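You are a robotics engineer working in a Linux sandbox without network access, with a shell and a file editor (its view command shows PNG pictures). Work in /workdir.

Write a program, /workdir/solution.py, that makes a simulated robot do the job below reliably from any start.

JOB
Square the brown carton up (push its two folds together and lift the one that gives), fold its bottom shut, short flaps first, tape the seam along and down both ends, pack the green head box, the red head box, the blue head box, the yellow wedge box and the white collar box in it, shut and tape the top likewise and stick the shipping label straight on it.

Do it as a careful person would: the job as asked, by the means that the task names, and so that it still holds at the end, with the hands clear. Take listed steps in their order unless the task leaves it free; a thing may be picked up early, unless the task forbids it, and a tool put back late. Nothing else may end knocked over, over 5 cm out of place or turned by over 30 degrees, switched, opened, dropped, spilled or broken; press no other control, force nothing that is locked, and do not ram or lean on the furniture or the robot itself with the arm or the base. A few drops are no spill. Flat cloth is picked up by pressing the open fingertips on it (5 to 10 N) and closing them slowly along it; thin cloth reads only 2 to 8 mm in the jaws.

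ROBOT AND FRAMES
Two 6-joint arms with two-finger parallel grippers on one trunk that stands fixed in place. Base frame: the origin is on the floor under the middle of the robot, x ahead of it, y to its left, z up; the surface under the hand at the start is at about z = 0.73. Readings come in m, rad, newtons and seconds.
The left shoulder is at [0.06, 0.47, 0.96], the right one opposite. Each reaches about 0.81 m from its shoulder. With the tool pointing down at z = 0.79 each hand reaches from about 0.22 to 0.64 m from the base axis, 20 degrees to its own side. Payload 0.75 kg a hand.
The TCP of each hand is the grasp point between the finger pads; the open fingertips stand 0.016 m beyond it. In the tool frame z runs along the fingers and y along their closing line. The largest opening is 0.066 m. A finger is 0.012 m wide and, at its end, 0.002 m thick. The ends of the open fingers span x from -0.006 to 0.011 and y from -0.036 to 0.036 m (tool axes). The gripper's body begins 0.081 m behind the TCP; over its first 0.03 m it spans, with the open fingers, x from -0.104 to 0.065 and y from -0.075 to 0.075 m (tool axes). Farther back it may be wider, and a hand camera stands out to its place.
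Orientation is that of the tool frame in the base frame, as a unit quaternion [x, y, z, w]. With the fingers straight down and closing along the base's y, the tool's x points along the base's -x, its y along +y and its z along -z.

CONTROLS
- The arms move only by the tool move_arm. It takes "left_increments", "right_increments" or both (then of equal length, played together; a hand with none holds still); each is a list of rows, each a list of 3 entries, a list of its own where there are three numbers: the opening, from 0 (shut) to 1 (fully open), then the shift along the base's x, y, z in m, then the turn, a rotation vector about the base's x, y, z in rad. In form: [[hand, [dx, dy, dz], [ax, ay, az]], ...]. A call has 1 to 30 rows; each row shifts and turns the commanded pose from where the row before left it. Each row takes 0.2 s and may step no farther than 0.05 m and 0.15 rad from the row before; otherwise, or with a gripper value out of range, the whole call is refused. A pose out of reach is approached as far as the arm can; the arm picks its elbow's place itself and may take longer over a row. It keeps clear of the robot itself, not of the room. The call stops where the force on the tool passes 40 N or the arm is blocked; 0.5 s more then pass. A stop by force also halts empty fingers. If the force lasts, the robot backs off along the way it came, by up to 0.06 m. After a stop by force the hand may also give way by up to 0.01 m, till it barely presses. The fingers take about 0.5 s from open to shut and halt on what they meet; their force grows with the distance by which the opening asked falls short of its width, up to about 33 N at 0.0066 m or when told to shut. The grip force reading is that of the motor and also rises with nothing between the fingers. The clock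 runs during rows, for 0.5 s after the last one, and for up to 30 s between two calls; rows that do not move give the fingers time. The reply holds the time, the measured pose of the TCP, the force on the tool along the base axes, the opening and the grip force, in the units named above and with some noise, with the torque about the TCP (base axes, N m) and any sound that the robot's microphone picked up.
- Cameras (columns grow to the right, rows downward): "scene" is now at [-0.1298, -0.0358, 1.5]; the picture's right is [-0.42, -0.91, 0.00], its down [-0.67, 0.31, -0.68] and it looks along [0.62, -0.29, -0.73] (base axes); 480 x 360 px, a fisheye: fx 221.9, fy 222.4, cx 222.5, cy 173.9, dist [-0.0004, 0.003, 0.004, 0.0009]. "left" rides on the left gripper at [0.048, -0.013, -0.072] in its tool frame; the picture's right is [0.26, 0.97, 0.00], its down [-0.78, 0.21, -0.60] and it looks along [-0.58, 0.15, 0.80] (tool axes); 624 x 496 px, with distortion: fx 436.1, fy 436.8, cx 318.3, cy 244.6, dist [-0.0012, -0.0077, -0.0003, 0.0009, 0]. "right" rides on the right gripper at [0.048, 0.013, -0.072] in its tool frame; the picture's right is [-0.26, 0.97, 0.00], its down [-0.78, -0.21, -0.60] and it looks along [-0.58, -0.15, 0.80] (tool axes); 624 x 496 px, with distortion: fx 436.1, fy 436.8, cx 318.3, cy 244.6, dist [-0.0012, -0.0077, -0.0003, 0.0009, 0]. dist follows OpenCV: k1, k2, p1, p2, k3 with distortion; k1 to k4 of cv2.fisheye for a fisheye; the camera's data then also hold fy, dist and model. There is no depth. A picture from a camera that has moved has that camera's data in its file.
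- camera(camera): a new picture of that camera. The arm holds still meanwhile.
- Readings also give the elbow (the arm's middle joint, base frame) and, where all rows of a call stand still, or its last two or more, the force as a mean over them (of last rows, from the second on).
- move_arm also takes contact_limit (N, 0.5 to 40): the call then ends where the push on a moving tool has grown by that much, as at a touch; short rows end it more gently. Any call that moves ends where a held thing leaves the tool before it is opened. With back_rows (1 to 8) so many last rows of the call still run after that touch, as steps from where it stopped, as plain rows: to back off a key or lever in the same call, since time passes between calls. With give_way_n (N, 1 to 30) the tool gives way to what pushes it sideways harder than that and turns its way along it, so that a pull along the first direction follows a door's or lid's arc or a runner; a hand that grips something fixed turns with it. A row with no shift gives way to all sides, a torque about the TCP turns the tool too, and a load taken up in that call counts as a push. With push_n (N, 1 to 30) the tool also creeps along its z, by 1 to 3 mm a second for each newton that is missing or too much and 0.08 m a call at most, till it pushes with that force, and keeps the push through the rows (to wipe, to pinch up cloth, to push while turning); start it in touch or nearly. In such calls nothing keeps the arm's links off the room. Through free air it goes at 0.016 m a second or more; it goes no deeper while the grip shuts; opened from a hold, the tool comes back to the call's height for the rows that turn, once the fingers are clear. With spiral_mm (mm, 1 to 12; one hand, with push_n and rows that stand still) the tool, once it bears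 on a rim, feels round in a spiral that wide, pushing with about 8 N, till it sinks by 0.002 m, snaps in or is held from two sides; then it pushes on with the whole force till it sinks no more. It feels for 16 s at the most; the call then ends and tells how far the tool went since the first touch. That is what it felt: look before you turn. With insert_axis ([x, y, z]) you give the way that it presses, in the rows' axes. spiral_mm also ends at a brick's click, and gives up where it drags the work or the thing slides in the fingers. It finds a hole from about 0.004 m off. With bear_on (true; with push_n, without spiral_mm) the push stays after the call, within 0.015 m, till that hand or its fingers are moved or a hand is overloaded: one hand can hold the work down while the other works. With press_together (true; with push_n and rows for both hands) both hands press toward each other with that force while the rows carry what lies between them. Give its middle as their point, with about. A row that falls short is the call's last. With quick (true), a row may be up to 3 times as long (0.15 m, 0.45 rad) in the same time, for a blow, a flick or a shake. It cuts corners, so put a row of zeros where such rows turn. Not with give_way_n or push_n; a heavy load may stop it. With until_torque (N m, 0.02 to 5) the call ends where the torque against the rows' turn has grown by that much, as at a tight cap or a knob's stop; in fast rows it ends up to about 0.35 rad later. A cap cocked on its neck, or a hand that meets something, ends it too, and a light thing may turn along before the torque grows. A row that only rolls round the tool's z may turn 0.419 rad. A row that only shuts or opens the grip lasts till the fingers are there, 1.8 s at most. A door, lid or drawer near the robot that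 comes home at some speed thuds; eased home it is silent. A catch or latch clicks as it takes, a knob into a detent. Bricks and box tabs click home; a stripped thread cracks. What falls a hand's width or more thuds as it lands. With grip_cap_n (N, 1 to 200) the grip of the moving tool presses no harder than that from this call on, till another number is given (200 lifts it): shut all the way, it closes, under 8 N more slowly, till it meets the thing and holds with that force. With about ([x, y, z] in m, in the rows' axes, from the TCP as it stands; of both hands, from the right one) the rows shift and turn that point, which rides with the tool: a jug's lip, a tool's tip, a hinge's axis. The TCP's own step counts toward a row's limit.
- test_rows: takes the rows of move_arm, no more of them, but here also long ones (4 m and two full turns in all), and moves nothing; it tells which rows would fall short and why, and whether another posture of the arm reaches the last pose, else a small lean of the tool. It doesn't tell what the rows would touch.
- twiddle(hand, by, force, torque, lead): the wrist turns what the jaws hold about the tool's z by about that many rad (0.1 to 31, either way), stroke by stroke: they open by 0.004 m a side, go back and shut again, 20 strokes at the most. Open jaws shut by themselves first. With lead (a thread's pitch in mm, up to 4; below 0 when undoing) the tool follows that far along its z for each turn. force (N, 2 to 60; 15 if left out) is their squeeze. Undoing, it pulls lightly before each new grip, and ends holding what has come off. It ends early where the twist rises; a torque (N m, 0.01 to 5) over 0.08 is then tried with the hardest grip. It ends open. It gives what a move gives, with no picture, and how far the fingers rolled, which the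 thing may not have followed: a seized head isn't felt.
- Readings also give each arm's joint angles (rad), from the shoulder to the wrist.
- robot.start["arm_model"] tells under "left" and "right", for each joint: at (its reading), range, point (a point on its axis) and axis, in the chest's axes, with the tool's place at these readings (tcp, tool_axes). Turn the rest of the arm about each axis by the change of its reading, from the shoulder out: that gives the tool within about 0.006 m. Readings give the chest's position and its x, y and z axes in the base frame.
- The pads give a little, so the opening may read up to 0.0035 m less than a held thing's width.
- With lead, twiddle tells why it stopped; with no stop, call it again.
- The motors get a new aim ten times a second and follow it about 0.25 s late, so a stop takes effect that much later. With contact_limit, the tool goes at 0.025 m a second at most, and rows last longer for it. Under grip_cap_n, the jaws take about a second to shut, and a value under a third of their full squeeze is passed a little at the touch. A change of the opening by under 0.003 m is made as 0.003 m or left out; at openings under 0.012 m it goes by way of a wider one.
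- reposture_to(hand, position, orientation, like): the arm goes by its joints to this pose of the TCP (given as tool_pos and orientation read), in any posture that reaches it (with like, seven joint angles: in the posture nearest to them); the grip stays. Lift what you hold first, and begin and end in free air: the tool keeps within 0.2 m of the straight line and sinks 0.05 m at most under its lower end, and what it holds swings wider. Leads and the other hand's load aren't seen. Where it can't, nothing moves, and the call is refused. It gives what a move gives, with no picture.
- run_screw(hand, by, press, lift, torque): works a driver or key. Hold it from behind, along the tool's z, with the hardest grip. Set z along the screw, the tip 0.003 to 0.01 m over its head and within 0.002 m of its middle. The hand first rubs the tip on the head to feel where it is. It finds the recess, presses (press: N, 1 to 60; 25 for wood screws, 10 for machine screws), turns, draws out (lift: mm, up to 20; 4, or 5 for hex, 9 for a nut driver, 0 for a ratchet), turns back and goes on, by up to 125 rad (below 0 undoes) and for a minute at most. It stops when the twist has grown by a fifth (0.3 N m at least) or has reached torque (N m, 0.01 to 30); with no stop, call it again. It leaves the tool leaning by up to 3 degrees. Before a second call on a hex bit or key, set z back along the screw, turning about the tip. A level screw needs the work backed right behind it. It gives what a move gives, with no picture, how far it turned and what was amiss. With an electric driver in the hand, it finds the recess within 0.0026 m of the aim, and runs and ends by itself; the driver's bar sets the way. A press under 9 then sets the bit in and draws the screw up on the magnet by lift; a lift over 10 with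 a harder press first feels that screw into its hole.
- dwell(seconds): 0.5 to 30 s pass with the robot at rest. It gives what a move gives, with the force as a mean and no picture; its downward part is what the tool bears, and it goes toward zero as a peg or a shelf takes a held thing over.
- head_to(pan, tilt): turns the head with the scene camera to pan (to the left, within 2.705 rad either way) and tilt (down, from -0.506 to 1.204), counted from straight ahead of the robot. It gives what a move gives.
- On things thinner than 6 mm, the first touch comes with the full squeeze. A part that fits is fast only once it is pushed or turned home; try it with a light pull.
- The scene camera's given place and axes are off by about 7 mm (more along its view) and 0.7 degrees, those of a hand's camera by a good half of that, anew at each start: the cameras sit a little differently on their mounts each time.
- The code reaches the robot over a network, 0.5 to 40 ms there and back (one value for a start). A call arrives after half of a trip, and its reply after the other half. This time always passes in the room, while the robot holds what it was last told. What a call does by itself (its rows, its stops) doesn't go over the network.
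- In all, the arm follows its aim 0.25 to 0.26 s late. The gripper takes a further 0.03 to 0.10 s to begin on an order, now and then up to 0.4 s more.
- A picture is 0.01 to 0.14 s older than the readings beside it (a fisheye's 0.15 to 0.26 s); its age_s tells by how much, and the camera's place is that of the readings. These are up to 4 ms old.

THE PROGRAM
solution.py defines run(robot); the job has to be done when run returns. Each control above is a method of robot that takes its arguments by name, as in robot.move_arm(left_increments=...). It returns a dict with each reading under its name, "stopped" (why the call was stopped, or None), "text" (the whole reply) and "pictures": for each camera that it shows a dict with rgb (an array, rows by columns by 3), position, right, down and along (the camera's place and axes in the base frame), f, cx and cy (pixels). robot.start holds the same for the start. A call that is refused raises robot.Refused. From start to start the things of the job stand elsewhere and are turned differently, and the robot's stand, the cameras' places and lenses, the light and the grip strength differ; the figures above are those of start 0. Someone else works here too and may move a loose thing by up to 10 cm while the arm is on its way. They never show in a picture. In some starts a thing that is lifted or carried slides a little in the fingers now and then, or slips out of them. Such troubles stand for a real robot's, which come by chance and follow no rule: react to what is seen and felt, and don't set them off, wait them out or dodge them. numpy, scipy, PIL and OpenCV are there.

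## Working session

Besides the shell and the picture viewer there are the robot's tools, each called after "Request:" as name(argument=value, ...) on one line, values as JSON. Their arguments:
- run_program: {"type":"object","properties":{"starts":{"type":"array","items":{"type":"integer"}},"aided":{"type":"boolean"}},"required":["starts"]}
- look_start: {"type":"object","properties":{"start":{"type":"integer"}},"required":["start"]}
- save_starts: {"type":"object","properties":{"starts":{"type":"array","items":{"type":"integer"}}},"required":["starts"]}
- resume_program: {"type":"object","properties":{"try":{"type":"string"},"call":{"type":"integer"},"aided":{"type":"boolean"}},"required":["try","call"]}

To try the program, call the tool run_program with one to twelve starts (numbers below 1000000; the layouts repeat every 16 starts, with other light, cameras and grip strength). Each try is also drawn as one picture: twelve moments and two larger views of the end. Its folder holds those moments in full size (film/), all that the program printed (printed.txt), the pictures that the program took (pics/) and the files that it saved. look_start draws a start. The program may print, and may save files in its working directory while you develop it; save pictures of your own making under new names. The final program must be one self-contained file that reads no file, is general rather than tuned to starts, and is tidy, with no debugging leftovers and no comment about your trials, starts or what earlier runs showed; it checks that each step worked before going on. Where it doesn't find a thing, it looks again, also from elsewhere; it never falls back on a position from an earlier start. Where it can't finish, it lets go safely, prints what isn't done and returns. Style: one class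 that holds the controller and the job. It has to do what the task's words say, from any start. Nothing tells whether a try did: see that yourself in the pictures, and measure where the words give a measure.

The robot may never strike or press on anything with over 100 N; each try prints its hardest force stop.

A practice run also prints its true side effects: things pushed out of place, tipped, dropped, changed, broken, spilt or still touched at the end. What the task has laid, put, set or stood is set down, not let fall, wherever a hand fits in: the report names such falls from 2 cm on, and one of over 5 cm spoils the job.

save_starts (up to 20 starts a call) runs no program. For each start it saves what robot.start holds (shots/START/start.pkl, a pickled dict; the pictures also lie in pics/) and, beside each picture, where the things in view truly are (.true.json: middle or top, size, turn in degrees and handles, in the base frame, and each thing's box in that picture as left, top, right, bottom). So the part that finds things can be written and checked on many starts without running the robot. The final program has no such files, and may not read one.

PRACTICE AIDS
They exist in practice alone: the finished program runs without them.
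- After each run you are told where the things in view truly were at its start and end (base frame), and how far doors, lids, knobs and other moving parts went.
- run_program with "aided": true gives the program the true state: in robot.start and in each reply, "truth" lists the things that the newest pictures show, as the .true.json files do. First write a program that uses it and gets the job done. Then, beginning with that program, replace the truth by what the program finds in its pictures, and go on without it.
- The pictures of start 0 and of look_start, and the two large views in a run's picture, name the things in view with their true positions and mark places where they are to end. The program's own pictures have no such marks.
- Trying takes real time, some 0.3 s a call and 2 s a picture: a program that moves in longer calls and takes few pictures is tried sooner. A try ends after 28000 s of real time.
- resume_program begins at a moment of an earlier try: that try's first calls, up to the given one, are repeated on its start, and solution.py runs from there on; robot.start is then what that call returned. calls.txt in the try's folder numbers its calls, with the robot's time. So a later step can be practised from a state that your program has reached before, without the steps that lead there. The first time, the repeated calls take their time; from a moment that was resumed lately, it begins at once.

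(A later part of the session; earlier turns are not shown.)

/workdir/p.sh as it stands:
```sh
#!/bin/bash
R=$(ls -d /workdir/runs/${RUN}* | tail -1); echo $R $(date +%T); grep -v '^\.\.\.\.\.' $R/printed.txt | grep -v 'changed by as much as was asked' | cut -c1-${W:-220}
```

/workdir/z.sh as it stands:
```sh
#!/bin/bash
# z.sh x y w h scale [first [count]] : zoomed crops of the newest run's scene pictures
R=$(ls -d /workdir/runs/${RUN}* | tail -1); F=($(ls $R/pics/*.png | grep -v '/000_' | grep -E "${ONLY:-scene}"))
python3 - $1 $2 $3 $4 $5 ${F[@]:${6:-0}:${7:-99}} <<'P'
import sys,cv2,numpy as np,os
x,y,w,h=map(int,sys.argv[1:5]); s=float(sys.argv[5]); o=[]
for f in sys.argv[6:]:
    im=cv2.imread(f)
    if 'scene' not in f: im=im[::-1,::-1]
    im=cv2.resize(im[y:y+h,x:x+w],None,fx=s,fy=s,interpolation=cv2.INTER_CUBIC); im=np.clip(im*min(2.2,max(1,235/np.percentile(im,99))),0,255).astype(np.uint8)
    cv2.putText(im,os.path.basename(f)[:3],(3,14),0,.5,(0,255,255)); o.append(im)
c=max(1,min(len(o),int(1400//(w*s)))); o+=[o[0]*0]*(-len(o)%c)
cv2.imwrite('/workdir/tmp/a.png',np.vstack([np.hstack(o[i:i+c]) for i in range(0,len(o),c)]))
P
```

Request:
resume_program(try="runs/020_start0", call=42, aided=true)

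```text
start 0: the program ran to its end; ended at 107 s after 26 calls; force stops 2, the hardest at 45 N; side effects: order carton back is still touched; picture: runs/021_start0/film.png
truly, at the start (base frame, m): brown carton middle [0.355, -0.14, 0.732], turned -90.0 degrees; green head box middle [0.464, 0.138, 0.745], turned -101.0 degrees; brown carton inside top [0.313, -0.14, 0.808], turned -90.0 degrees; red head box middle [0.269, 0.167, 0.746], turned -108.0 degrees; blue head box middle [0.437, 0.229, 0.747], turned -171.0 degrees; yellow wedge box middle [0.625, 0.069, 0.745], turned 177.0 degrees; white collar box middle [0.55, 0.196, 0.744], turned 10.0 degrees; shipping label middle [0.585, -0.045, 0.805], turned -90.0 degrees; brown carton left wall middle [0.355, -0.105, 0.738], turned to 2.0 degrees (shut 90.0, open 0.0); brown carton left bottom flap middle [0.273, -0.105, 0.738], turned to 0.0 degrees (shut 90.0, open 0.0); brown carton front bottom flap middle [0.269, -0.14, 0.732], turned to 0.0 degrees (shut 90.0, open 0.0); brown carton left top flap middle [0.437, -0.105, 0.738], turned to 0.0 degrees (shut 90.0, open 0.0); brown carton back bottom flap middle [0.269, -0.29, 0.741], turned to 0.0 degrees (shut 90.0, open 0.0); brown carton back wall middle [0.355, -0.29, 0.741], turned to 178.0 degrees (shut 90.0, open 0.0); brown carton front top flap middle [0.441, -0.14, 0.732], turned to 0.0 degrees (shut 90.0, open 0.0); brown carton back top flap middle [0.441, -0.29, 0.741], turned to 0.0 degrees (shut 90.0, open 0.0)
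truly, at the end (base frame, m): brown carton middle [0.344, -0.08, 0.732], turned -87.0 degrees; green head box middle [0.464, 0.138, 0.745], turned -101.0 degrees; brown carton inside top [0.302, -0.082, 0.808], turned -87.0 degrees; red head box middle [0.269, 0.167, 0.746], turned -108.0 degrees; blue head box middle [0.437, 0.229, 0.747], turned -171.0 degrees; brown carton back wall middle [0.351, -0.182, 0.845], turned to 133.3 degrees (shut 90.0, open 0.0); brown carton back top flap middle [0.437, -0.177, 0.843], turned to 1.9 degrees (shut 90.0, open 0.0); brown carton back bottom flap middle [0.264, -0.187, 0.845], turned to 0.0 degrees (shut 90.0, open 0.0); brown carton left wall middle [0.341, -0.02, 0.79], turned to 46.7 degrees (shut 90.0, open 0.0); brown carton right bottom flap middle [0.272, -0.247, 0.787], turned to -0.0 degrees (shut 90.0, open 0.0); brown carton left top flap middle [0.423, -0.015, 0.79], turned to 0.0 degrees (shut 90.0, open 0.0); brown carton left bottom flap middle [0.259, -0.025, 0.79], turned to 0.0 degrees (shut 90.0, open 0.0); brown carton front bottom flap middle [0.258, -0.085, 0.732], turned to 0.8 degrees (shut 90.0, open 0.0); red tape gun middle [0.409, -0.551, 0.759], turned 10.0 degrees; carton leaflet middle [0.764, -0.385, 0.863], turned -90.0 degrees
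truly, parts that move: brown carton left wall turns from 90 (shut) to 0 (open) degrees: 2 at the start, 2 to 135.1 on the way, 46.7 at the end; brown carton left bottom flap turns from 90 (shut) to 0 (open) degrees: 0 at the start, 0 to 0 on the way, 0 at the end; brown carton front bottom flap turns from 90 (shut) to 0 (open) degrees: 0 at the start, 0 to 0.8 on the way, 0.8 at the end; brown carton left top flap turns from 90 (shut) to 0 (open) degrees: 0 at the start, 0 to 0 on the way, 0 at the end; brown carton back bottom flap turns from 90 (shut) to 0 (open) degrees: 0 at the start, 0 to 0 on the way, 0 at the end; brown carton back wall turns from 90 (shut) to 0 (open) degrees: 178 at the start, 45 to 178 on the way, 133.3 at the end; brown carton front top flap turns from 90 (shut) to 0 (open) degrees: 0 at the start, 0 to 3 on the way, 1.1 at the end; brown carton back top flap turns from 90 (shut) to 0 (open) degrees: 0 at the start, 0 to 3.6 on the way, 1.9 at the end
ort by 0.005 m and 0.035 rad)
62 90 L(364 -86 885) e(-0 -0 -0) F(-1 3 -0) w0 R(366 -237 889) e(-0 -0 -0) F(-3 -3 2) w0 | C(349 -152 801) x(-5 100 -0) z(100 5 0) sh63.900000000000006 bt2
   [63] left hand SHORT: row 1 (row 1: the arm is stretched; short by 0.009 m and 0.07 rad)
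64 free L(364 -85 884) e(-0 -0 -0) F(-1 3 0) w0 R(365 -230 876) e(-0 -0 -0) F(-3 -3 0) w0 | C(347 -135 795) x(-5 100 -0) z(100 5 0) sh54.400000000000006 bt2
== mark  call 64 t=104.5 real=63
   [65] left hand SHORT: row 5 (row 5: the arm is stretched; short by 0.011 m and 0.07 rad)
66 120 L(361 -87 884) e(-0 -0 -0) F(-1 2 1) w0 R(363 -226 871) e(-0 -0 -0) F(-4 -3 1) w0 | C(347 -132 792) x(-6 100 -0) z(100 6 -0) sh51.19999999999999 bt2
   [67] left hand SHORT: row 1 (row 1: the arm is stretched; short by 0.011 m and 0.052 rad)
68 free L(361 -86 880) e(-0 -0 -0) F(-0 -1 1) w0 R(365 -228 863) e(-0 -0 -0) F(-1 -2 2) w0 | C(347 -131 788) x(-6 100 0) z(100 6 -0) sh46.69999999999999 bt2
== mark  call 68 t=106.9 real=70
............................................................................................................................................................................................................................................................................................................................................................................................................................................................................................................................................................................................................................................................................................................................................................................................................................................................................................................................................................................................................................................................................................................................................................................................................................................................................................................................................................................................................................................................................................................................................................
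```

```bash
cd /workdir; W=300 ./p.sh; ./z.sh 70 120 220 160 1.5 2
```

```text
/workdir/runs/021_start0 10:28:06
44 max L(367 179 891) e(1 -5 2) F(3 -2 -2) w0 R(367 -106 857) e(7 -1 16) F(-5 -10 23) w65 | C(365 -71 786) x(2 100 -0) z(100 -2 0) sh135.0 
46 free L(367 179 891) e(1 -4 2) F(2 -2 -1) w0 R(354 -230 932) e(-6 0 -15) F(0 -0 -2) w66 | C(354 -151 808) x(-0 100 -0) z(100 0 0) sh83.7 
== mark  call 46 t=79.9 real=15
   [47] left hand SHORT: row 19 (row 19: joint 6 at its end ; short by 0.008 m and 0.105 rad)
   [48] left hand SHORT: row 1 (row 1: joint 6 at its end ; short by 0.015 m and 0.035 rad)
   [48] right hand SHORT: row 1 (row 1: joint 6 at its end ; short by 0.019 m and 0.017 rad)
48 beside L(355 33 958) e(-0 -0 -0) F(-3 2 1) w66 R(348 -332 962) e(-0 -0 -0) F(-2 0 2) w66 | C(354 -152 808) x(-0 100 -0) z(100 0 0) sh83.5 
   [49] right hand SHORT: row 1 (row 1: joint 6 at its end ; short by 0.006 m and 0.0 rad)
49 squeezed L(356 31 952) e(-0 -0 -0) F(-2 3 0) w66 R(349 -332 961) e(-0 -0 -0) F(-2 -1 2) w66 | C(354 -152 808) x(-0 100 -0) z(100 0 0) sh83.5 
   [50] left hand SHORT: row 1 (row 1: joint 6 at its end ; short by 0.017 m and 0.035 rad)
   [50] right hand SHORT: row 1 (row 1: joint 6 at its end ; short by 0.015 m and 0.017 rad)
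50 half L(356 30 953) e(-0 -0 -0) F(-3 2 2) w66 R(349 -332 959) e(-0 -0 -0) F(-2 -1 0) w66 | C(354 -152 808) x(-0 100 -0) z(100 0 0) sh83.5 
   [51] stopped: stopped in row 19 (right hand): the force on the tool passed its limit at 43 N (the readings are from after the stop); the commanded pose is now the measured one
51 down L(342 73 872) e(-0 -0 -0) F(2 -2 -2) w66 R(368 -155 923) e(-0 -0 -0) F(2 1 3) w66 | C(357 -135 810) x(-0 100 0) z(100 0 -4) sh96.1 ft2 bt4
   [52] stopped: stopped in row 9 (right hand): the force on the tool passed its limit at 45 N (the readings are from after the stop); the commanded pose is now the measured one
52 off L(343 104 872) e(-0 -0 -0) F(-2 1 -1) w66 R(379 -209 918) e(-0 -0 -0) F(-2 -2 3) w66 | C(359 -160 807) x(-1 100 0) z(100 1 -5) sh70.0 ft3 bt4
53  L(343 104 872) e(-0 -0 -0) F(-2 1 -1) w66 R(379 -209 918) e(-0 -0 -0) F(-2 -2 3) w66 | C(359 -159 806) x(-1 100 -0) z(100 1 -5) sh69.9 ft3 bt3
== mark  call 53 t=93.3 real=42
56  L(359 -5 913) e(-1 -0 -1) F(-4 4 0) w0 R(365 -314 914) e(0 0 -0) F(0 -0 -2) w0 | C(355 -159 804) x(-2 100 0) z(100 2 0) sh69.8 bt2
[array([51., 28., 85., 31., 43., 33.]), array([  7.,   2., 125.,  45.,  57., -15.])]
== mark  call 56 t=97.8 real=48
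58 60 L(364 -82 891) e(3 -1 -3) F(-4 8 -1) w0 R(366 -243 898) e(2 -5 4) F(-4 -2 0) w0 | C(355 -159 804) x(-2 100 0) z(100 2 0) sh69.8 bt2
60 free L(358 -22 893) e(-2 -4 -11) F(3 -4 -1) w0 R(371 -300 913) e(6 0 9) F(1 0 2) w0 | C(350 -155 803) x(-4 100 0) z(100 4 0) sh67.7 bt2
== mark  call 60 t=101.8 real=56
   [61] left hand SHORT: row 7 (row 7: joint 2 at its end ; short by 0.005 m and 0.035 rad)
62 90 L(364 -86 885) e(-0 -0 -0) F(-1 3 -0) w0 R(366 -237 889) e(-0 -0 -0) F(-3 -3 2) w0 | C(349 -152 801) x(-5 100 -0) z(100 5 0) sh63.900000000000006 bt2
   [63] left hand SHORT: row 1 (row 1: the arm is stretched; short by 0.009 m and 0.07 rad)
64 free L(364 -85 884) e(-0 -0 -0) F(-1 3 0) w0 R(365 -230 876) e(-0 -0 -0) F(-3 -3 0) w0 | C(347 -135 795) x(-5 100 -0) z(100 5 0) sh54.400000000000006 bt2
== mark  call 64 t=104.5 real=63
   [65] left hand SHORT: row 5 (row 5: the arm is stretched; short by 0.011 m and 0.07 rad)
66 120 L(361 -87 884) e(-0 -0 -0) F(-1 2 1) w0 R(363 -226 871) e(-0 -0 -0) F(-4 -3 1) w0 | C(347 -132 792) x(-6 100 -0) z(100 6 -0) sh51.19999999999999 bt2
   [67] left hand SHORT: row 1 (row 1: the arm is stretched; short by 0.011 m and 0.052 rad)
68 free L(361 -86 880) e(-0 -0 -0) F(-0 -1 1) w0 R(365 -228 863) e(-0 -0 -0) F(-1 -2 2) w0 | C(347 -131 788) x(-6 100 0) z(100 6 -0) sh46.69999999999999 bt2
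== mark  call 68 t=106.9 real=70
```

View /workdir/tmp/a.png

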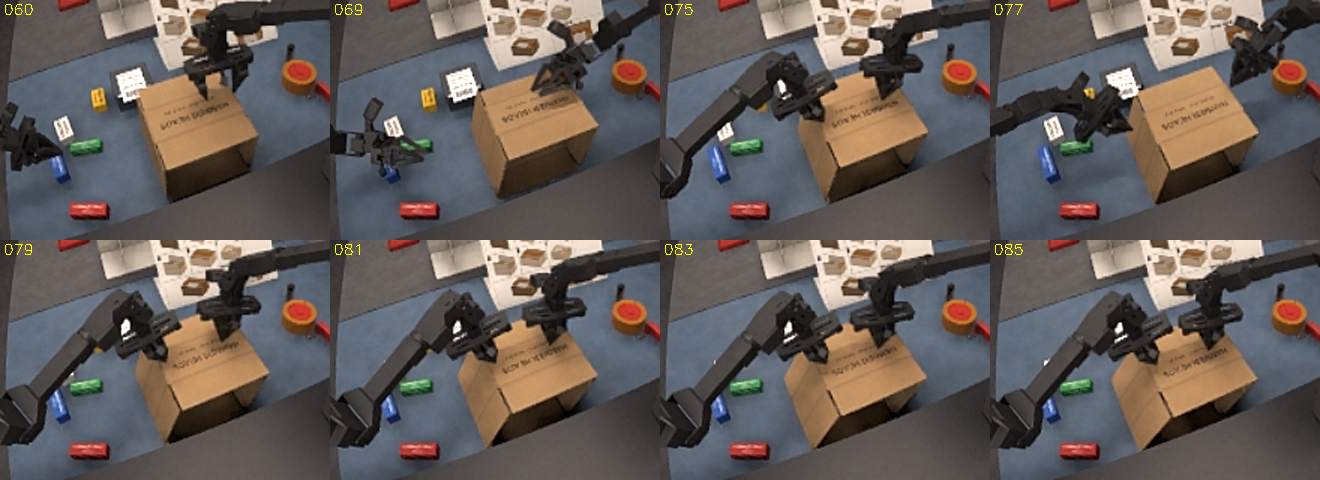

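```bash
cd /workdir; ls; ls dev runs | head -80; cat dev/base.py
```

```text
dev
mont.py
p.sh
pics
runs
shots
solution.py
start0
tmp
tools_view.py
v.sh
z.sh
dev:
base.py
harness.py
job.py
stub.py
vis.py
x.py

runs:
002_start1
003_start0
004_start0
005_start0
006_start0
006_start12
007_start0
008_start0
009_start0
010_start0
011_start0
012_start0
013_start0
014_start0
015_start0
016_start0
017_start0
018_start0
019_start0
020_start0
021_start0
import numpy as np, cv2
from scipy.spatial.transform import Rotation as Rot

HANDS=('left','right')
UP=np.array([0.,0.,1.])
def unit(v):
    v=np.asarray(v,float); return v/np.linalg.norm(v)
def rot(axis,deg): return Rot.from_rotvec(unit(axis)*np.radians(deg)).as_matrix()
def rx(d): return rot([1,0,0],d)
def ry(d): return rot([0,1,0],d)
def rz(d): return rot([0,0,1],d)
def rotvec(R): return Rot.from_matrix(R).as_rotvec()
def expm(v): return Rot.from_rotvec(v).as_matrix()
def pose(p=(0,0,0),R=None):
    T=np.eye(4); T[:3,3]=p
    if R is not None: T[:3,:3]=R
    return T
def inv(T): return pose(-T[:3,:3].T@T[:3,3],T[:3,:3].T)
def apply(T,p): return np.asarray(p,float)@T[:3,:3].T+T[:3,3]
def blend(A,B,s): return pose(A[:3,3]+s*(B[:3,3]-A[:3,3]),expm(s*rotvec(B[:3,:3]@A[:3,:3].T))@A[:3,:3])
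def aim(heading,tilt=0,roll=0):
    """tool orientation: straight down, leaned by tilt so that the fingers point toward heading, rolled about its z"""
    return rz(heading)@ry(180-tilt)@rz(roll)
SH={'left':np.array([.06,.47,.96]),'right':np.array([.06,-.47,.96])}
SG={'left':-1,'right':1}
L1,L2,L3,A0=.3059,.3,.1997,.1957
LIM=np.array([[-3.054,3.054],[-1.815,1.2217],[.035,3.106],[-3.054,3.054],[-1.8326,2.199],[-3.054,3.054]])
def fk(h,q,full=False):
    s=SG[h]; d=np.degrees(q)
    R1=rz(s*d[0]); e=SH[h]+R1@ry(d[1]+np.degrees(A0))@[0,0,L1]
    R3=R1@ry(d[1]+d[2]); w=e+R3@[0,0,L2]
    R5=R3@rz(s*d[3])@ry(d[4]); R=R5@rz(s*d[5])
    T=pose(w+R[:,2]*L3,R)
    if full: return T,np.array([SH[h],SH[h],e,e,w,w]),np.array([s*UP,R1[:,1],R1[:,1],s*R3[:,2],R5[:,1],s*R[:,2]])
    return T
def ik(h,T,near=None,flip=None):
    s=SG[h]; w=T[:3,3]-T[:3,2]*L3-SH[h]
    psi=np.arctan2(w[1],w[0]); r=np.hypot(w[0],w[1]); D=np.hypot(r,w[2])
    if D>L1+L2-1e-4: return None
    a=np.arctan2(r,w[2]); t2=a-np.arccos((L1*L1+D*D-L2*L2)/(2*L1*D)); t3=a+np.arccos((L2*L2+D*D-L1*L1)/(2*L2*D))
    M=(rz(np.degrees(psi))@ry(np.degrees(t3))).T@T[:3,:3]
    out=[]
    for f in ((1,-1) if flip is None else (flip,)):
        q5=f*np.arccos(np.clip(M[2,2],-1,1)); q4=np.arctan2(f*M[1,2],f*M[0,2]); q6=np.arctan2(f*M[2,1],-f*M[2,0])
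        q=np.array([s*psi,t2-A0,t3-t2+A0,s*q4,q5,s*q6])
        if near is not None:
            for i in (3,5): q[i]+=2*np.pi*np.round((near[i]-q[i])/(2*np.pi))
        out.append(q)
    if near is None: return min(out,key=lambda q:abs(q[3]))
    return min(out,key=lambda q:np.abs(q-near).sum())
def margin(q):
    return -1 if q is None else float(np.min(np.minimum(q-LIM[:,0],LIM[:,1]-q)))

def cam_pose(pic): return pose(pic['position'],np.column_stack([pic['right'],pic['down'],pic['along']]))
def project(pic,P,T=None):
    T=cam_pose(pic) if T is None else T
    c=apply(inv(T),np.atleast_2d(P)); d=pic['dist']
    if pic['model']=='fisheye':
        r=np.hypot(c[:,0],c[:,1])+1e-12; t=np.arctan2(r,c[:,2]); k=t*(1+d[0]*t**2+d[1]*t**4+d[2]*t**6+d[3]*t**8)/r
        x,y=c[:,0]*k,c[:,1]*k
    else:
        z=np.maximum(c[:,2],1e-3); u,v=c[:,0]/z,c[:,1]/z; r2=np.minimum(u*u+v*v,2.); k=1+d[0]*r2+d[1]*r2**2+d[4]*r2**3
        x=u*k+2*d[2]*u*v+d[3]*(r2+2*u*u); y=v*k+d[2]*(r2+2*v*v)+2*d[3]*u*v
    return np.column_stack([pic['cx']+pic['f']*x,pic['cy']+pic['fy']*y])
def rays(pic,px,T=None):
    T=cam_pose(pic) if T is None else T
    K=np.array([[pic['f'],0,pic['cx']],[0,pic['fy'],pic['cy']],[0,0,1]]); px=np.asarray(px,float).reshape(-1,1,2)
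    D=np.asarray(pic['dist'],float)
    n=(cv2.fisheye.undistortPoints(px,K,D) if pic['model']=='fisheye' else cv2.undistortPoints(px,K,D)).reshape(-1,2)
    v=np.column_stack([n,np.ones(len(n))]); v/=np.linalg.norm(v,axis=1)[:,None]
    return v@T[:3,:3].T
def on_level(pic,px,z,T=None):
    T=cam_pose(pic) if T is None else T
    v=rays(pic,px,T); return T[:3,3]+v*((z-T[2,3])/v[:,2])[:,None]

FLEX=np.array([0,.0002,.0005,.006,.005,0])
def sag(h,q):
    T,pts,ax=fk(h,q,True); e,w=pts[2],pts[4]
    ms=[(0.8,SH[h]+(e-SH[h])*.7,1),(0.7,(e+w)/2,2),(1.0,w+T[:3,2]*.085-T[:3,0]*.008,5)]
    return FLEX*np.array([sum(np.cross(p-pts[j],[0,0,-9.81*m])@ax[j] for m,p,l in ms if l>=j) for j in range(6)])
class Base:
    def __init__(s,robot):
        s.robot=robot; s.now=robot.start
        s.off={h:np.zeros(6) for h in HANDS}; s.mount={h:np.zeros(6) for h in HANDS+('scene',)}
        s.sent={h:s.read(h) for h in HANDS}; s.goal={h:s.tool(h) for h in HANDS}; s.grip={h:1. for h in HANDS}; s.trim={h:np.zeros(6) for h in HANDS}
    def read(s,h): return pose(s.now[h+'_tool_pos'],Rot.from_quat(s.now[h+'_orientation']).as_matrix())
    def joints(s,h): return np.delete(np.array(s.now[h+'_joint angles']),2)
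    def error(s,h,q): return fk(h,q+s.off[h]+sag(h,q))@inv(fk(h,q))
    def tool(s,h): return s.error(h,s.joints(h))@s.read(h)
    def force(s,h): return np.array(s.now[h+'_wrist_force'])
    def width(s,h): return s.now[h+'_width']
    def look(s,c):
        p=s.robot.camera(camera=c)['pictures'][c]; T=cam_pose(p)
        if c!='scene': T=s.error(c,s.joints(c))@T
        p['T']=T@pose(s.mount[c][:3],expm(s.mount[c][3:])); return p
    def move(s,left=None,right=None,speed=.2,turn=.6,grips=None,wait=0,keep=False,**kw):
        """paths: a pose or a list of poses per hand (same count)"""
        paths={h:([p] if isinstance(p,np.ndarray) else list(p)) for h,p in (('left',left),('right',right)) if p is not None}
        if not keep:
            for h in paths: s.trim[h]=np.zeros(6)
        s.grip.update(grips or {})
        for h in grips or {}:
            if h not in paths: paths[h]=[s.goal[h]]*max([len(p) for p in paths.values()]+[1])
        paths={h:[s.goal[h]]+p for h,p in paths.items()}
        n=len(next(iter(paths.values())))
        cost=[max(max(np.linalg.norm(p[i+1][:3,3]-p[i][:3,3])/(speed*.2),np.linalg.norm(rotvec(p[i+1][:3,:3]@p[i][:3,:3].T))/(turn*.2),1e-6) for p in paths.values()) for i in range(n-1)]
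        cum=np.r_[0,np.cumsum(cost)]; m=int(np.ceil(cum[-1]))
        us=np.interp(np.linspace(0,cum[-1],m+1)[1:],cum,np.arange(n))
        steps={h:[blend(p[min(int(u),n-2)],p[min(int(u),n-2)+1],u-min(int(u),n-2)) for u in us]+[p[-1]]*wait for h,p in paths.items()}
        for k in range(0,m+wait,30):
            rows={}
            for h,st in steps.items():
                prev=s.sent[h]; r=[]; q=s.joints(h)
                for G in st[k:k+30]:
                    q2=ik(h,G,q); q=q if q2 is None else q2
                    T=inv(s.error(h,q))@G; T=pose(T[:3,3]+s.trim[h][:3],expm(s.trim[h][3:])@T[:3,:3])
                    d=T[:3,3]-prev[:3,3]; a=rotvec(T[:3,:3]@prev[:3,:3].T)
                    d*=min(1,.0499/(np.linalg.norm(d)+1e-9)); a*=min(1,.149/(np.linalg.norm(a)+1e-9))
                    r.append([s.grip[h],d.tolist(),a.tolist()]); prev=pose(prev[:3,3]+d,expm(a)@prev[:3,:3])
                rows[h+'_increments']=r; s.sent[h]=prev; s.goal[h]=G
            s.now=s.robot.move_arm(**rows,**kw)
            why=s.now['stopped'] or next((k for k in s.now if 'out of reach' in k),None)
            if why:
                for h in steps: s.sent[h]=s.read(h); s.goal[h]=s.tool(h); s.trim[h]=np.zeros(6)
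                return why
    def swing(s,h,G,flip=None,rate=.6,speed=.22):
        """joint-space move; a straight wrist is crossed by the wrist's pitch alone"""
        qa=ik(h,s.sent[h],s.joints(h)); q=ik(h,G,flip=flip); qb=q-s.off[h]-sag(h,q); way=[qa,qb]
        if qa[4]*qb[4]<0:
            m=qa+(qb-qa)*qa[4]/(qa[4]-qb[4]); d=np.eye(6)[4]*np.sign(qa[4])*.15; way=[qa,m+d,m-d,qb]
        for a,b in zip(way,way[1:]):
            if a[4]*b[4]<0:
                T=fk(h,b); s.now=s.robot.reposture_to(hand=h,position=T[:3,3].tolist(),orientation=Rot.from_matrix(T[:3,:3]).as_quat().tolist(),like=np.insert(b,2,0).tolist()); s.sent[h]=T; continue
            P=[fk(h,a+(b-a)*u) for u in np.linspace(0,1,21)]
            n=int(max(max(np.linalg.norm(B[:3,3]-A[:3,3])/(speed*.2),np.linalg.norm(rotvec(B[:3,:3]@A[:3,:3].T))/(rate*.2)) for A,B in zip(P,P[1:]))*20)+1
            for k in range(0,n,30):
                r=[]
                for i in range(k,min(n,k+30)):
                    T=fk(h,a+(b-a)*(i+1)/n); A=s.sent[h]; r.append([s.grip[h],(T[:3,3]-A[:3,3]).tolist(),rotvec(T[:3,:3]@A[:3,:3].T).tolist()]); s.sent[h]=T
                s.now=s.robot.move_arm(**{h+'_increments':r})
                why=s.now['stopped'] or next((k for k in s.now if 'out of reach' in k),None)
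                if why: s.sent[h]=s.read(h); s.goal[h]=s.tool(h); return why
        s.goal[h]=G; s.trim[h]=np.zeros(6)
    def miss(s,h):
        T=s.tool(h); G=s.goal[h]; return np.r_[G[:3,3]-T[:3,3],rotvec(G[:3,:3]@T[:3,:3].T)]
    def settle(s,*hands,tol=.002,n=3):
        for k in range(n):
            hs=[h for h in hands if np.linalg.norm(s.miss(h)[:3])>tol]
            if not hs: return
            for h in hs: s.trim[h]=s.trim[h]+s.miss(h)*.8
            s.move(**{h:s.goal[h] for h in hs},keep=True)
def sh(T,d): return pose(T[:3,3]+d,T[:3,:3])
def joint_path(h,qa,qb,n=12): return [fk(h,qa+(qb-qa)*s) for s in np.linspace(0,1,n+1)[1:]]
CAM={'left':([.048,-.013,-.072],[-.58,.15,.80]),'right':([.048,.013,-.072],[-.58,-.15,.80])}
def eye(h,target,dist,R): return pose(np.asarray(target,float)-R@(np.array(CAM[h][0])+dist*unit(CAM[h][1])),R)
```

```bash
cd /workdir; cat dev/harness.py dev/job.py dev/x.py dev/stub.py; cat p.sh v.sh z.sh
```

```text
import pickle, os, time, glob, json, numpy as np
np.set_printoptions(precision=4,suppress=True,linewidth=160)
class Rec:
    """wraps the robot: logs every call with the job's state, for study and for resuming"""
    def __init__(s,robot,n0=0):
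        s.r=robot; s.start=robot.start; s.Refused=robot.Refused; s.n=n0; s.job=None; s.truth=robot.start.get('truth'); s.f=open('log.pkl','wb'); s.t0=time.time()
    def __getattr__(s,name):
        fn=getattr(s.r,name)
        def call(**kw):
            r=fn(**kw); s.n+=1
            if 'truth' in r: s.truth=r['truth']
            pickle.dump((s.n,name,kw,r),s.f); s.f.flush()
            if r.get('stopped'): print(f'   [{s.n}] stopped:',r['stopped'])
            for l in r['text'].split('\n'):
                if ('sound' in l or 'short' in l or 'heard' in l or 'note' in l) and name!='test_rows': print(f'   [{s.n}]',l.replace('out of reach, approached as far as the arm can','SHORT').replace('(1 is at the shoulder)','')[:160])
            return r
        return call
    def mark(s,job,name=''):
        d={k:v for k,v in job.__dict__.items() if k not in('robot',)}
        pickle.dump(d,open(f'state_{s.n}.pkl','wb')); print(f'== mark {name} call {s.n} t={job.now.get("time_s")} real={time.time()-s.t0:.0f}')
    def T(s): return {t['name']:t for t in s.truth or []}
    def carton(s):
        T=s.T(); o=[]
        if 'brown carton' in T:
            t=T['brown carton']; o.append('fw('+' '.join(f'{x*1000:.0f}' for x in t['centre'])+f") y{t['yaw']:.0f} t{t['tilt']}")
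        elif 'brown carton inside' in T: t=T['brown carton inside']; o.append(f"in{t['top']} yaw{t['yaw']}")
        for n,t in sorted(T.items()):
            if n.startswith('brown carton') and 'now' in t and abs(t['now'])>=1.5 and 'right wall' not in n and 'back wall' not in n: o.append(''.join(w[0] for w in n.split()[2:4])+f":{t['now']:.0f}")
        return ' '.join(o)
def restore(job,run,n):
    p=glob.glob(f'/workdir/runs/{run}*/state_{n}.pkl')[0]
    job.__dict__.update(pickle.load(open(p,'rb'))); job.robot.n=n
def load(run):
    p=glob.glob(f'/workdir/runs/{run}*/log.pkl')[0]; f=open(p,'rb'); o=[]
    while True:
        try: o.append(pickle.load(f))
        except EOFError: return o
def cal0(J):
    J.off['right']=np.radians([.5,-.4,.3,-1.7,-.2,-3.8]); J.off['left']=np.radians([0,-.1,.2,-.1,-.2,-.2])
    J.mount['right']=np.r_[.0005,.0027,.005,np.radians([-.49,.1,-.1])]; J.mount['left']=np.r_[.0023,-.001,-.0063,np.radians([-.66,-.07,-.17])]
    for h in J.goal: J.goal[h]=J.tool(h)
def reporter(R,J,hands=('left','right')):
    def rep(tag=''):
        f=lambda v,k=1000:' '.join(f'{x*k:.0f}' for x in v)
        print(R.n,tag,*[f"{h[0].upper()}({f(J.tool(h)[:3,3])}) e({f(-J.miss(h)[:3])}) F({f(J.force(h),1)}) w{J.width(h)*1000:.0f}" for h in hands],'|',R.carton())
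    return rep
def tip(p,R,off=(.0035,0,.017)): 
    import base; return base.pose(np.asarray(p,float)-R@np.array(off),R)
def others(R,skip=('carton','box','label','feeder','leaflet','sheet')):
    for t in R.truth or []:
        if 'tape' in t['name'] or not any(k in t['name'] for k in skip): print('    ',{k:v for k,v in t.items() if k not in('box','foot_top_z')})
def gunpose(R,J):
    t=R.T().get('red tape gun')
    if not t: return 'gun unseen'
    import base; Ti=base.inv(J.tool('right')); H=base.apply(Ti,t['handles'][0]); C=base.apply(Ti,t['centre']); d=C-H
    return f"gun tilt {t['tilt']} H({H[0]*1000:.0f} {H[1]*1000:.0f} {H[2]*1000:.0f}) droop {np.degrees(np.arcsin(d[2]/.0934)):.0f} twist {np.degrees(np.arctan2(d[1],d[0]))+10.3:.0f}"
def true_carton(R):
    """carton frame (x to the left wall, y to the back, z to the top), shear and flap angles from whatever parts the truth lists"""
    import base,vis; T=R.T(); names={'f':'front','r':'right','b':'back','l':'left'}
    sh=None
    for n,k in (('left',0),('right',0),('back',1)):
        t=T.get(f'brown carton {n} wall')
        if t: sh=180-t['now'] if k else t['now']
    fl={}
    for w in 'frbl':
        for e,en in (('b','bottom'),('t','top')):
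            t=T.get(f'brown carton {names[w]} {en} flap')
            if t: fl[w+e]=t['now']
    A,B=[],[]
    for n,S,h in vis.carton(sh or 90,fl):
        key='brown carton' if n=='f' else f'brown carton {names[n[0]]} '+('wall' if len(n)==1 else ('bottom flap' if n[1]=='b' else 'top flap'))
        if key in T: A.append(S[:3,3]); B.append(T[key]['centre'])
    A=np.array(A); B=np.array(B); U,_,V=np.linalg.svd((B-B.mean(0)).T@(A-A.mean(0))); Rm=U@np.diag([1,1,np.linalg.det(U@V)])@V
    return base.pose(B.mean(0)-Rm@A.mean(0),Rm),sh,fl
def cstate(R):
    try: C,sh,fl=true_carton(R)
    except Exception as e: return 'carton?'
    f=lambda v,k:' '.join(f'{x*k:.0f}' for x in v)
    return f"C({f(C[:3,3],1000)}) x({f(C[:3,0],100)}) z({f(C[:3,2],100)}) sh{sh} "+' '.join(f'{k}{v:.0f}' for k,v in fl.items() if abs(v)>1.5)
Rec.carton=cstate
from base import *
from harness import *
import vis
X,Y=np.eye(3)[:2]
TIP=(.0035,0,.017)
def lowest(C,slabs):
    return min(apply(C@S,np.array([[a,b,c] for a in(-1,1) for b in(-1,1) for c in(-1,1)])*h)[:,2].min() for _,S,h in slabs)
class Job(Base):
    def see(s):
        s.look('scene'); s.C,s.shear,s.flaps=true_carton(s.robot); return s.C
    def rim(s):
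        """frame on the upper rim of the standing carton: x along the seam toward the left, z up"""
        C=s.C; x=C[:3,0]*np.sign(C[1,0]); return pose(C[:3,3]+UP*.048,rz(np.degrees(np.arctan2(x[1],x[0]))))
    def tumble(s,to,slabs,start=-45,turn=90,opening=1.):
        C=s.C; a=C[:3,0]*np.sign(C[1,0]); F=pose(C[:3,3],rz(np.degrees(np.arctan2(a[1],a[0]))-90)); held=inv(F)@C
        def hands(F,ang,p):
            return {h:F@pose(R=ry(start+ang))@tip(-SG[h]*Y*(.1135-p*(1 if h=='left' else 1.5)),aim(90*SG[h],65,0),(0,0,.017)) for h in HANDS}
        far=hands(F,0,-.04)
        s.move(**{h:[sh(s.goal[h],UP*.02),sh(far[h],UP*.15),far[h]] for h in HANDS},grips={h:opening for h in HANDS})
        s.move(**hands(F,0,-.008),speed=.1); s.settle(*HANDS); s.rep('beside')
        s.move(**hands(F,0,.008),speed=.04,keep=True,wait=1); s.rep('squeezed')
        path=[]
        for u in np.linspace(0,1,10):
            G=blend(F,pose([to[0],to[1],F[2,3]],rz(to[2])),u); G[2,3]+=.73+(.012 if 0<u<1 else .002)-lowest(G@pose(R=ry(turn*u))@held,slabs); path.append(hands(G,turn*u,.008))
        s.move(**{h:[p[h] for p in path[:5]] for h in HANDS},speed=.08,turn=.4,keep=True); s.rep('half')
        s.move(**{h:[p[h] for p in path[5:]] for h in HANDS},speed=.08,turn=.4,keep=True,wait=1); s.rep('down')
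        s.move(**hands(G,turn,-.03),speed=.05,keep=True); s.rep('off')
from job import *
def run(robot):
    R=Rec(robot); J=Job(R); restore(J,'020',42); rep=Job.rep=staticmethod(reporter(R,J)); J.see()
    d=lambda a:np.array([0,-np.cos(np.radians(a)),np.sin(np.radians(a))])
    T0=J.goal['right']; s0=J.shear; Q=lambda a:sh(T0,.15*(d(a)-d(s0)))
    J.move(right=[Q(a) for a in (135,140,146)],speed=.05,keep=True,wait=1); rep('max')
    J.move(right=[sh(Q(a),UP*.002) for a in range(140,88,-5)]+[sh(Q(90),UP*.04)],speed=.06,keep=True); J.see(); rep('free'); R.mark(J)
    J.tumble((.34,-.04,0),vis.carton()); J.see(); rep(); R.mark(J)
    W=J.rim()
    def at(h,a,r,tilt):
        g=-SG[h]; f=np.radians(a); p=np.array([g*(.11-r*np.sin(f)+.005*np.cos(f)),0,-.004+r*np.cos(f)+.005*np.sin(f)])
        return W@tip(p,aim(180 if g>0 else 0,tilt,-90 if g>0 else 90))
    J.move(**{h:[sh(J.goal[h],UP*.05),sh(at(h,0,.05,35),W[:3,0]*.03*-SG[h])] for h in HANDS},grips={h:0 for h in HANDS}); J.settle(*HANDS); rep(); print([np.degrees(J.joints(h)).round() for h in HANDS]); R.mark(J)
    for top in (60,90,120):
        J.move(**{h:[at(h,a,.045,max(5,35-a*.3)) for a in range(0 if top==60 else top-70,top+1,10)] for h in HANDS},speed=.06,keep=True,wait=1); J.look('scene'); rep(top)
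        J.move(**{h:[at(h,a,.045,max(5,35-a*.3)) for a in range(top,top-81,-10)] for h in HANDS},speed=.08,keep=True,wait=2); J.look('scene'); rep('free'); R.mark(J)
import sys; sys.dont_write_bytecode=True; sys.path.insert(0,'/workdir/dev')
def run(robot):
    import shutil; shutil.copy('/workdir/dev/x.py','x.py')
    import x
    try: x.run(robot)
    finally: print('.'*1500)
#!/bin/bash
R=$(ls -d /workdir/runs/${RUN}* | tail -1); echo $R $(date +%T); grep -v '^\.\.\.\.\.' $R/printed.txt | grep -v 'changed by as much as was asked' | cut -c1-${W:-220}
#!/bin/bash
# v.sh cols scale [first [count]] : montage of the newest run's pictures
rm -f /workdir/tmp/a.png; R=$(ls -d /workdir/runs/${RUN}* | tail -1); F=($(ls $R/pics/*.png | grep -v '/000_' | grep -E "${ONLY:-.}"))
python3 /workdir/mont.py /workdir/tmp/a.png $1 $2 rot ${F[@]:${3:-0}:${4:-99}}
#!/bin/bash
# z.sh x y w h scale [first [count]] : zoomed crops of the newest run's scene pictures
R=$(ls -d /workdir/runs/${RUN}* | tail -1); F=($(ls $R/pics/*.png | grep -v '/000_' | grep -E "${ONLY:-scene}"))
python3 - $1 $2 $3 $4 $5 ${F[@]:${6:-0}:${7:-99}} <<'P'
import sys,cv2,numpy as np,os
x,y,w,h=map(int,sys.argv[1:5]); s=float(sys.argv[5]); o=[]
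for f in sys.argv[6:]:
    im=cv2.imread(f)
    if 'scene' not in f: im=im[::-1,::-1]
    im=cv2.resize(im[y:y+h,x:x+w],None,fx=s,fy=s,interpolation=cv2.INTER_CUBIC); im=np.clip(im*min(2.2,max(1,235/np.percentile(im,99))),0,255).astype(np.uint8)
    cv2.putText(im,os.path.basename(f)[:3],(3,14),0,.5,(0,255,255)); o.append(im)
c=max(1,min(len(o),int(1400//(w*s)))); o+=[o[0]*0]*(-len(o)%c)
cv2.imwrite('/workdir/tmp/a.png',np.vstack([np.hstack(o[i:i+c]) for i in range(0,len(o),c)]))
P
```

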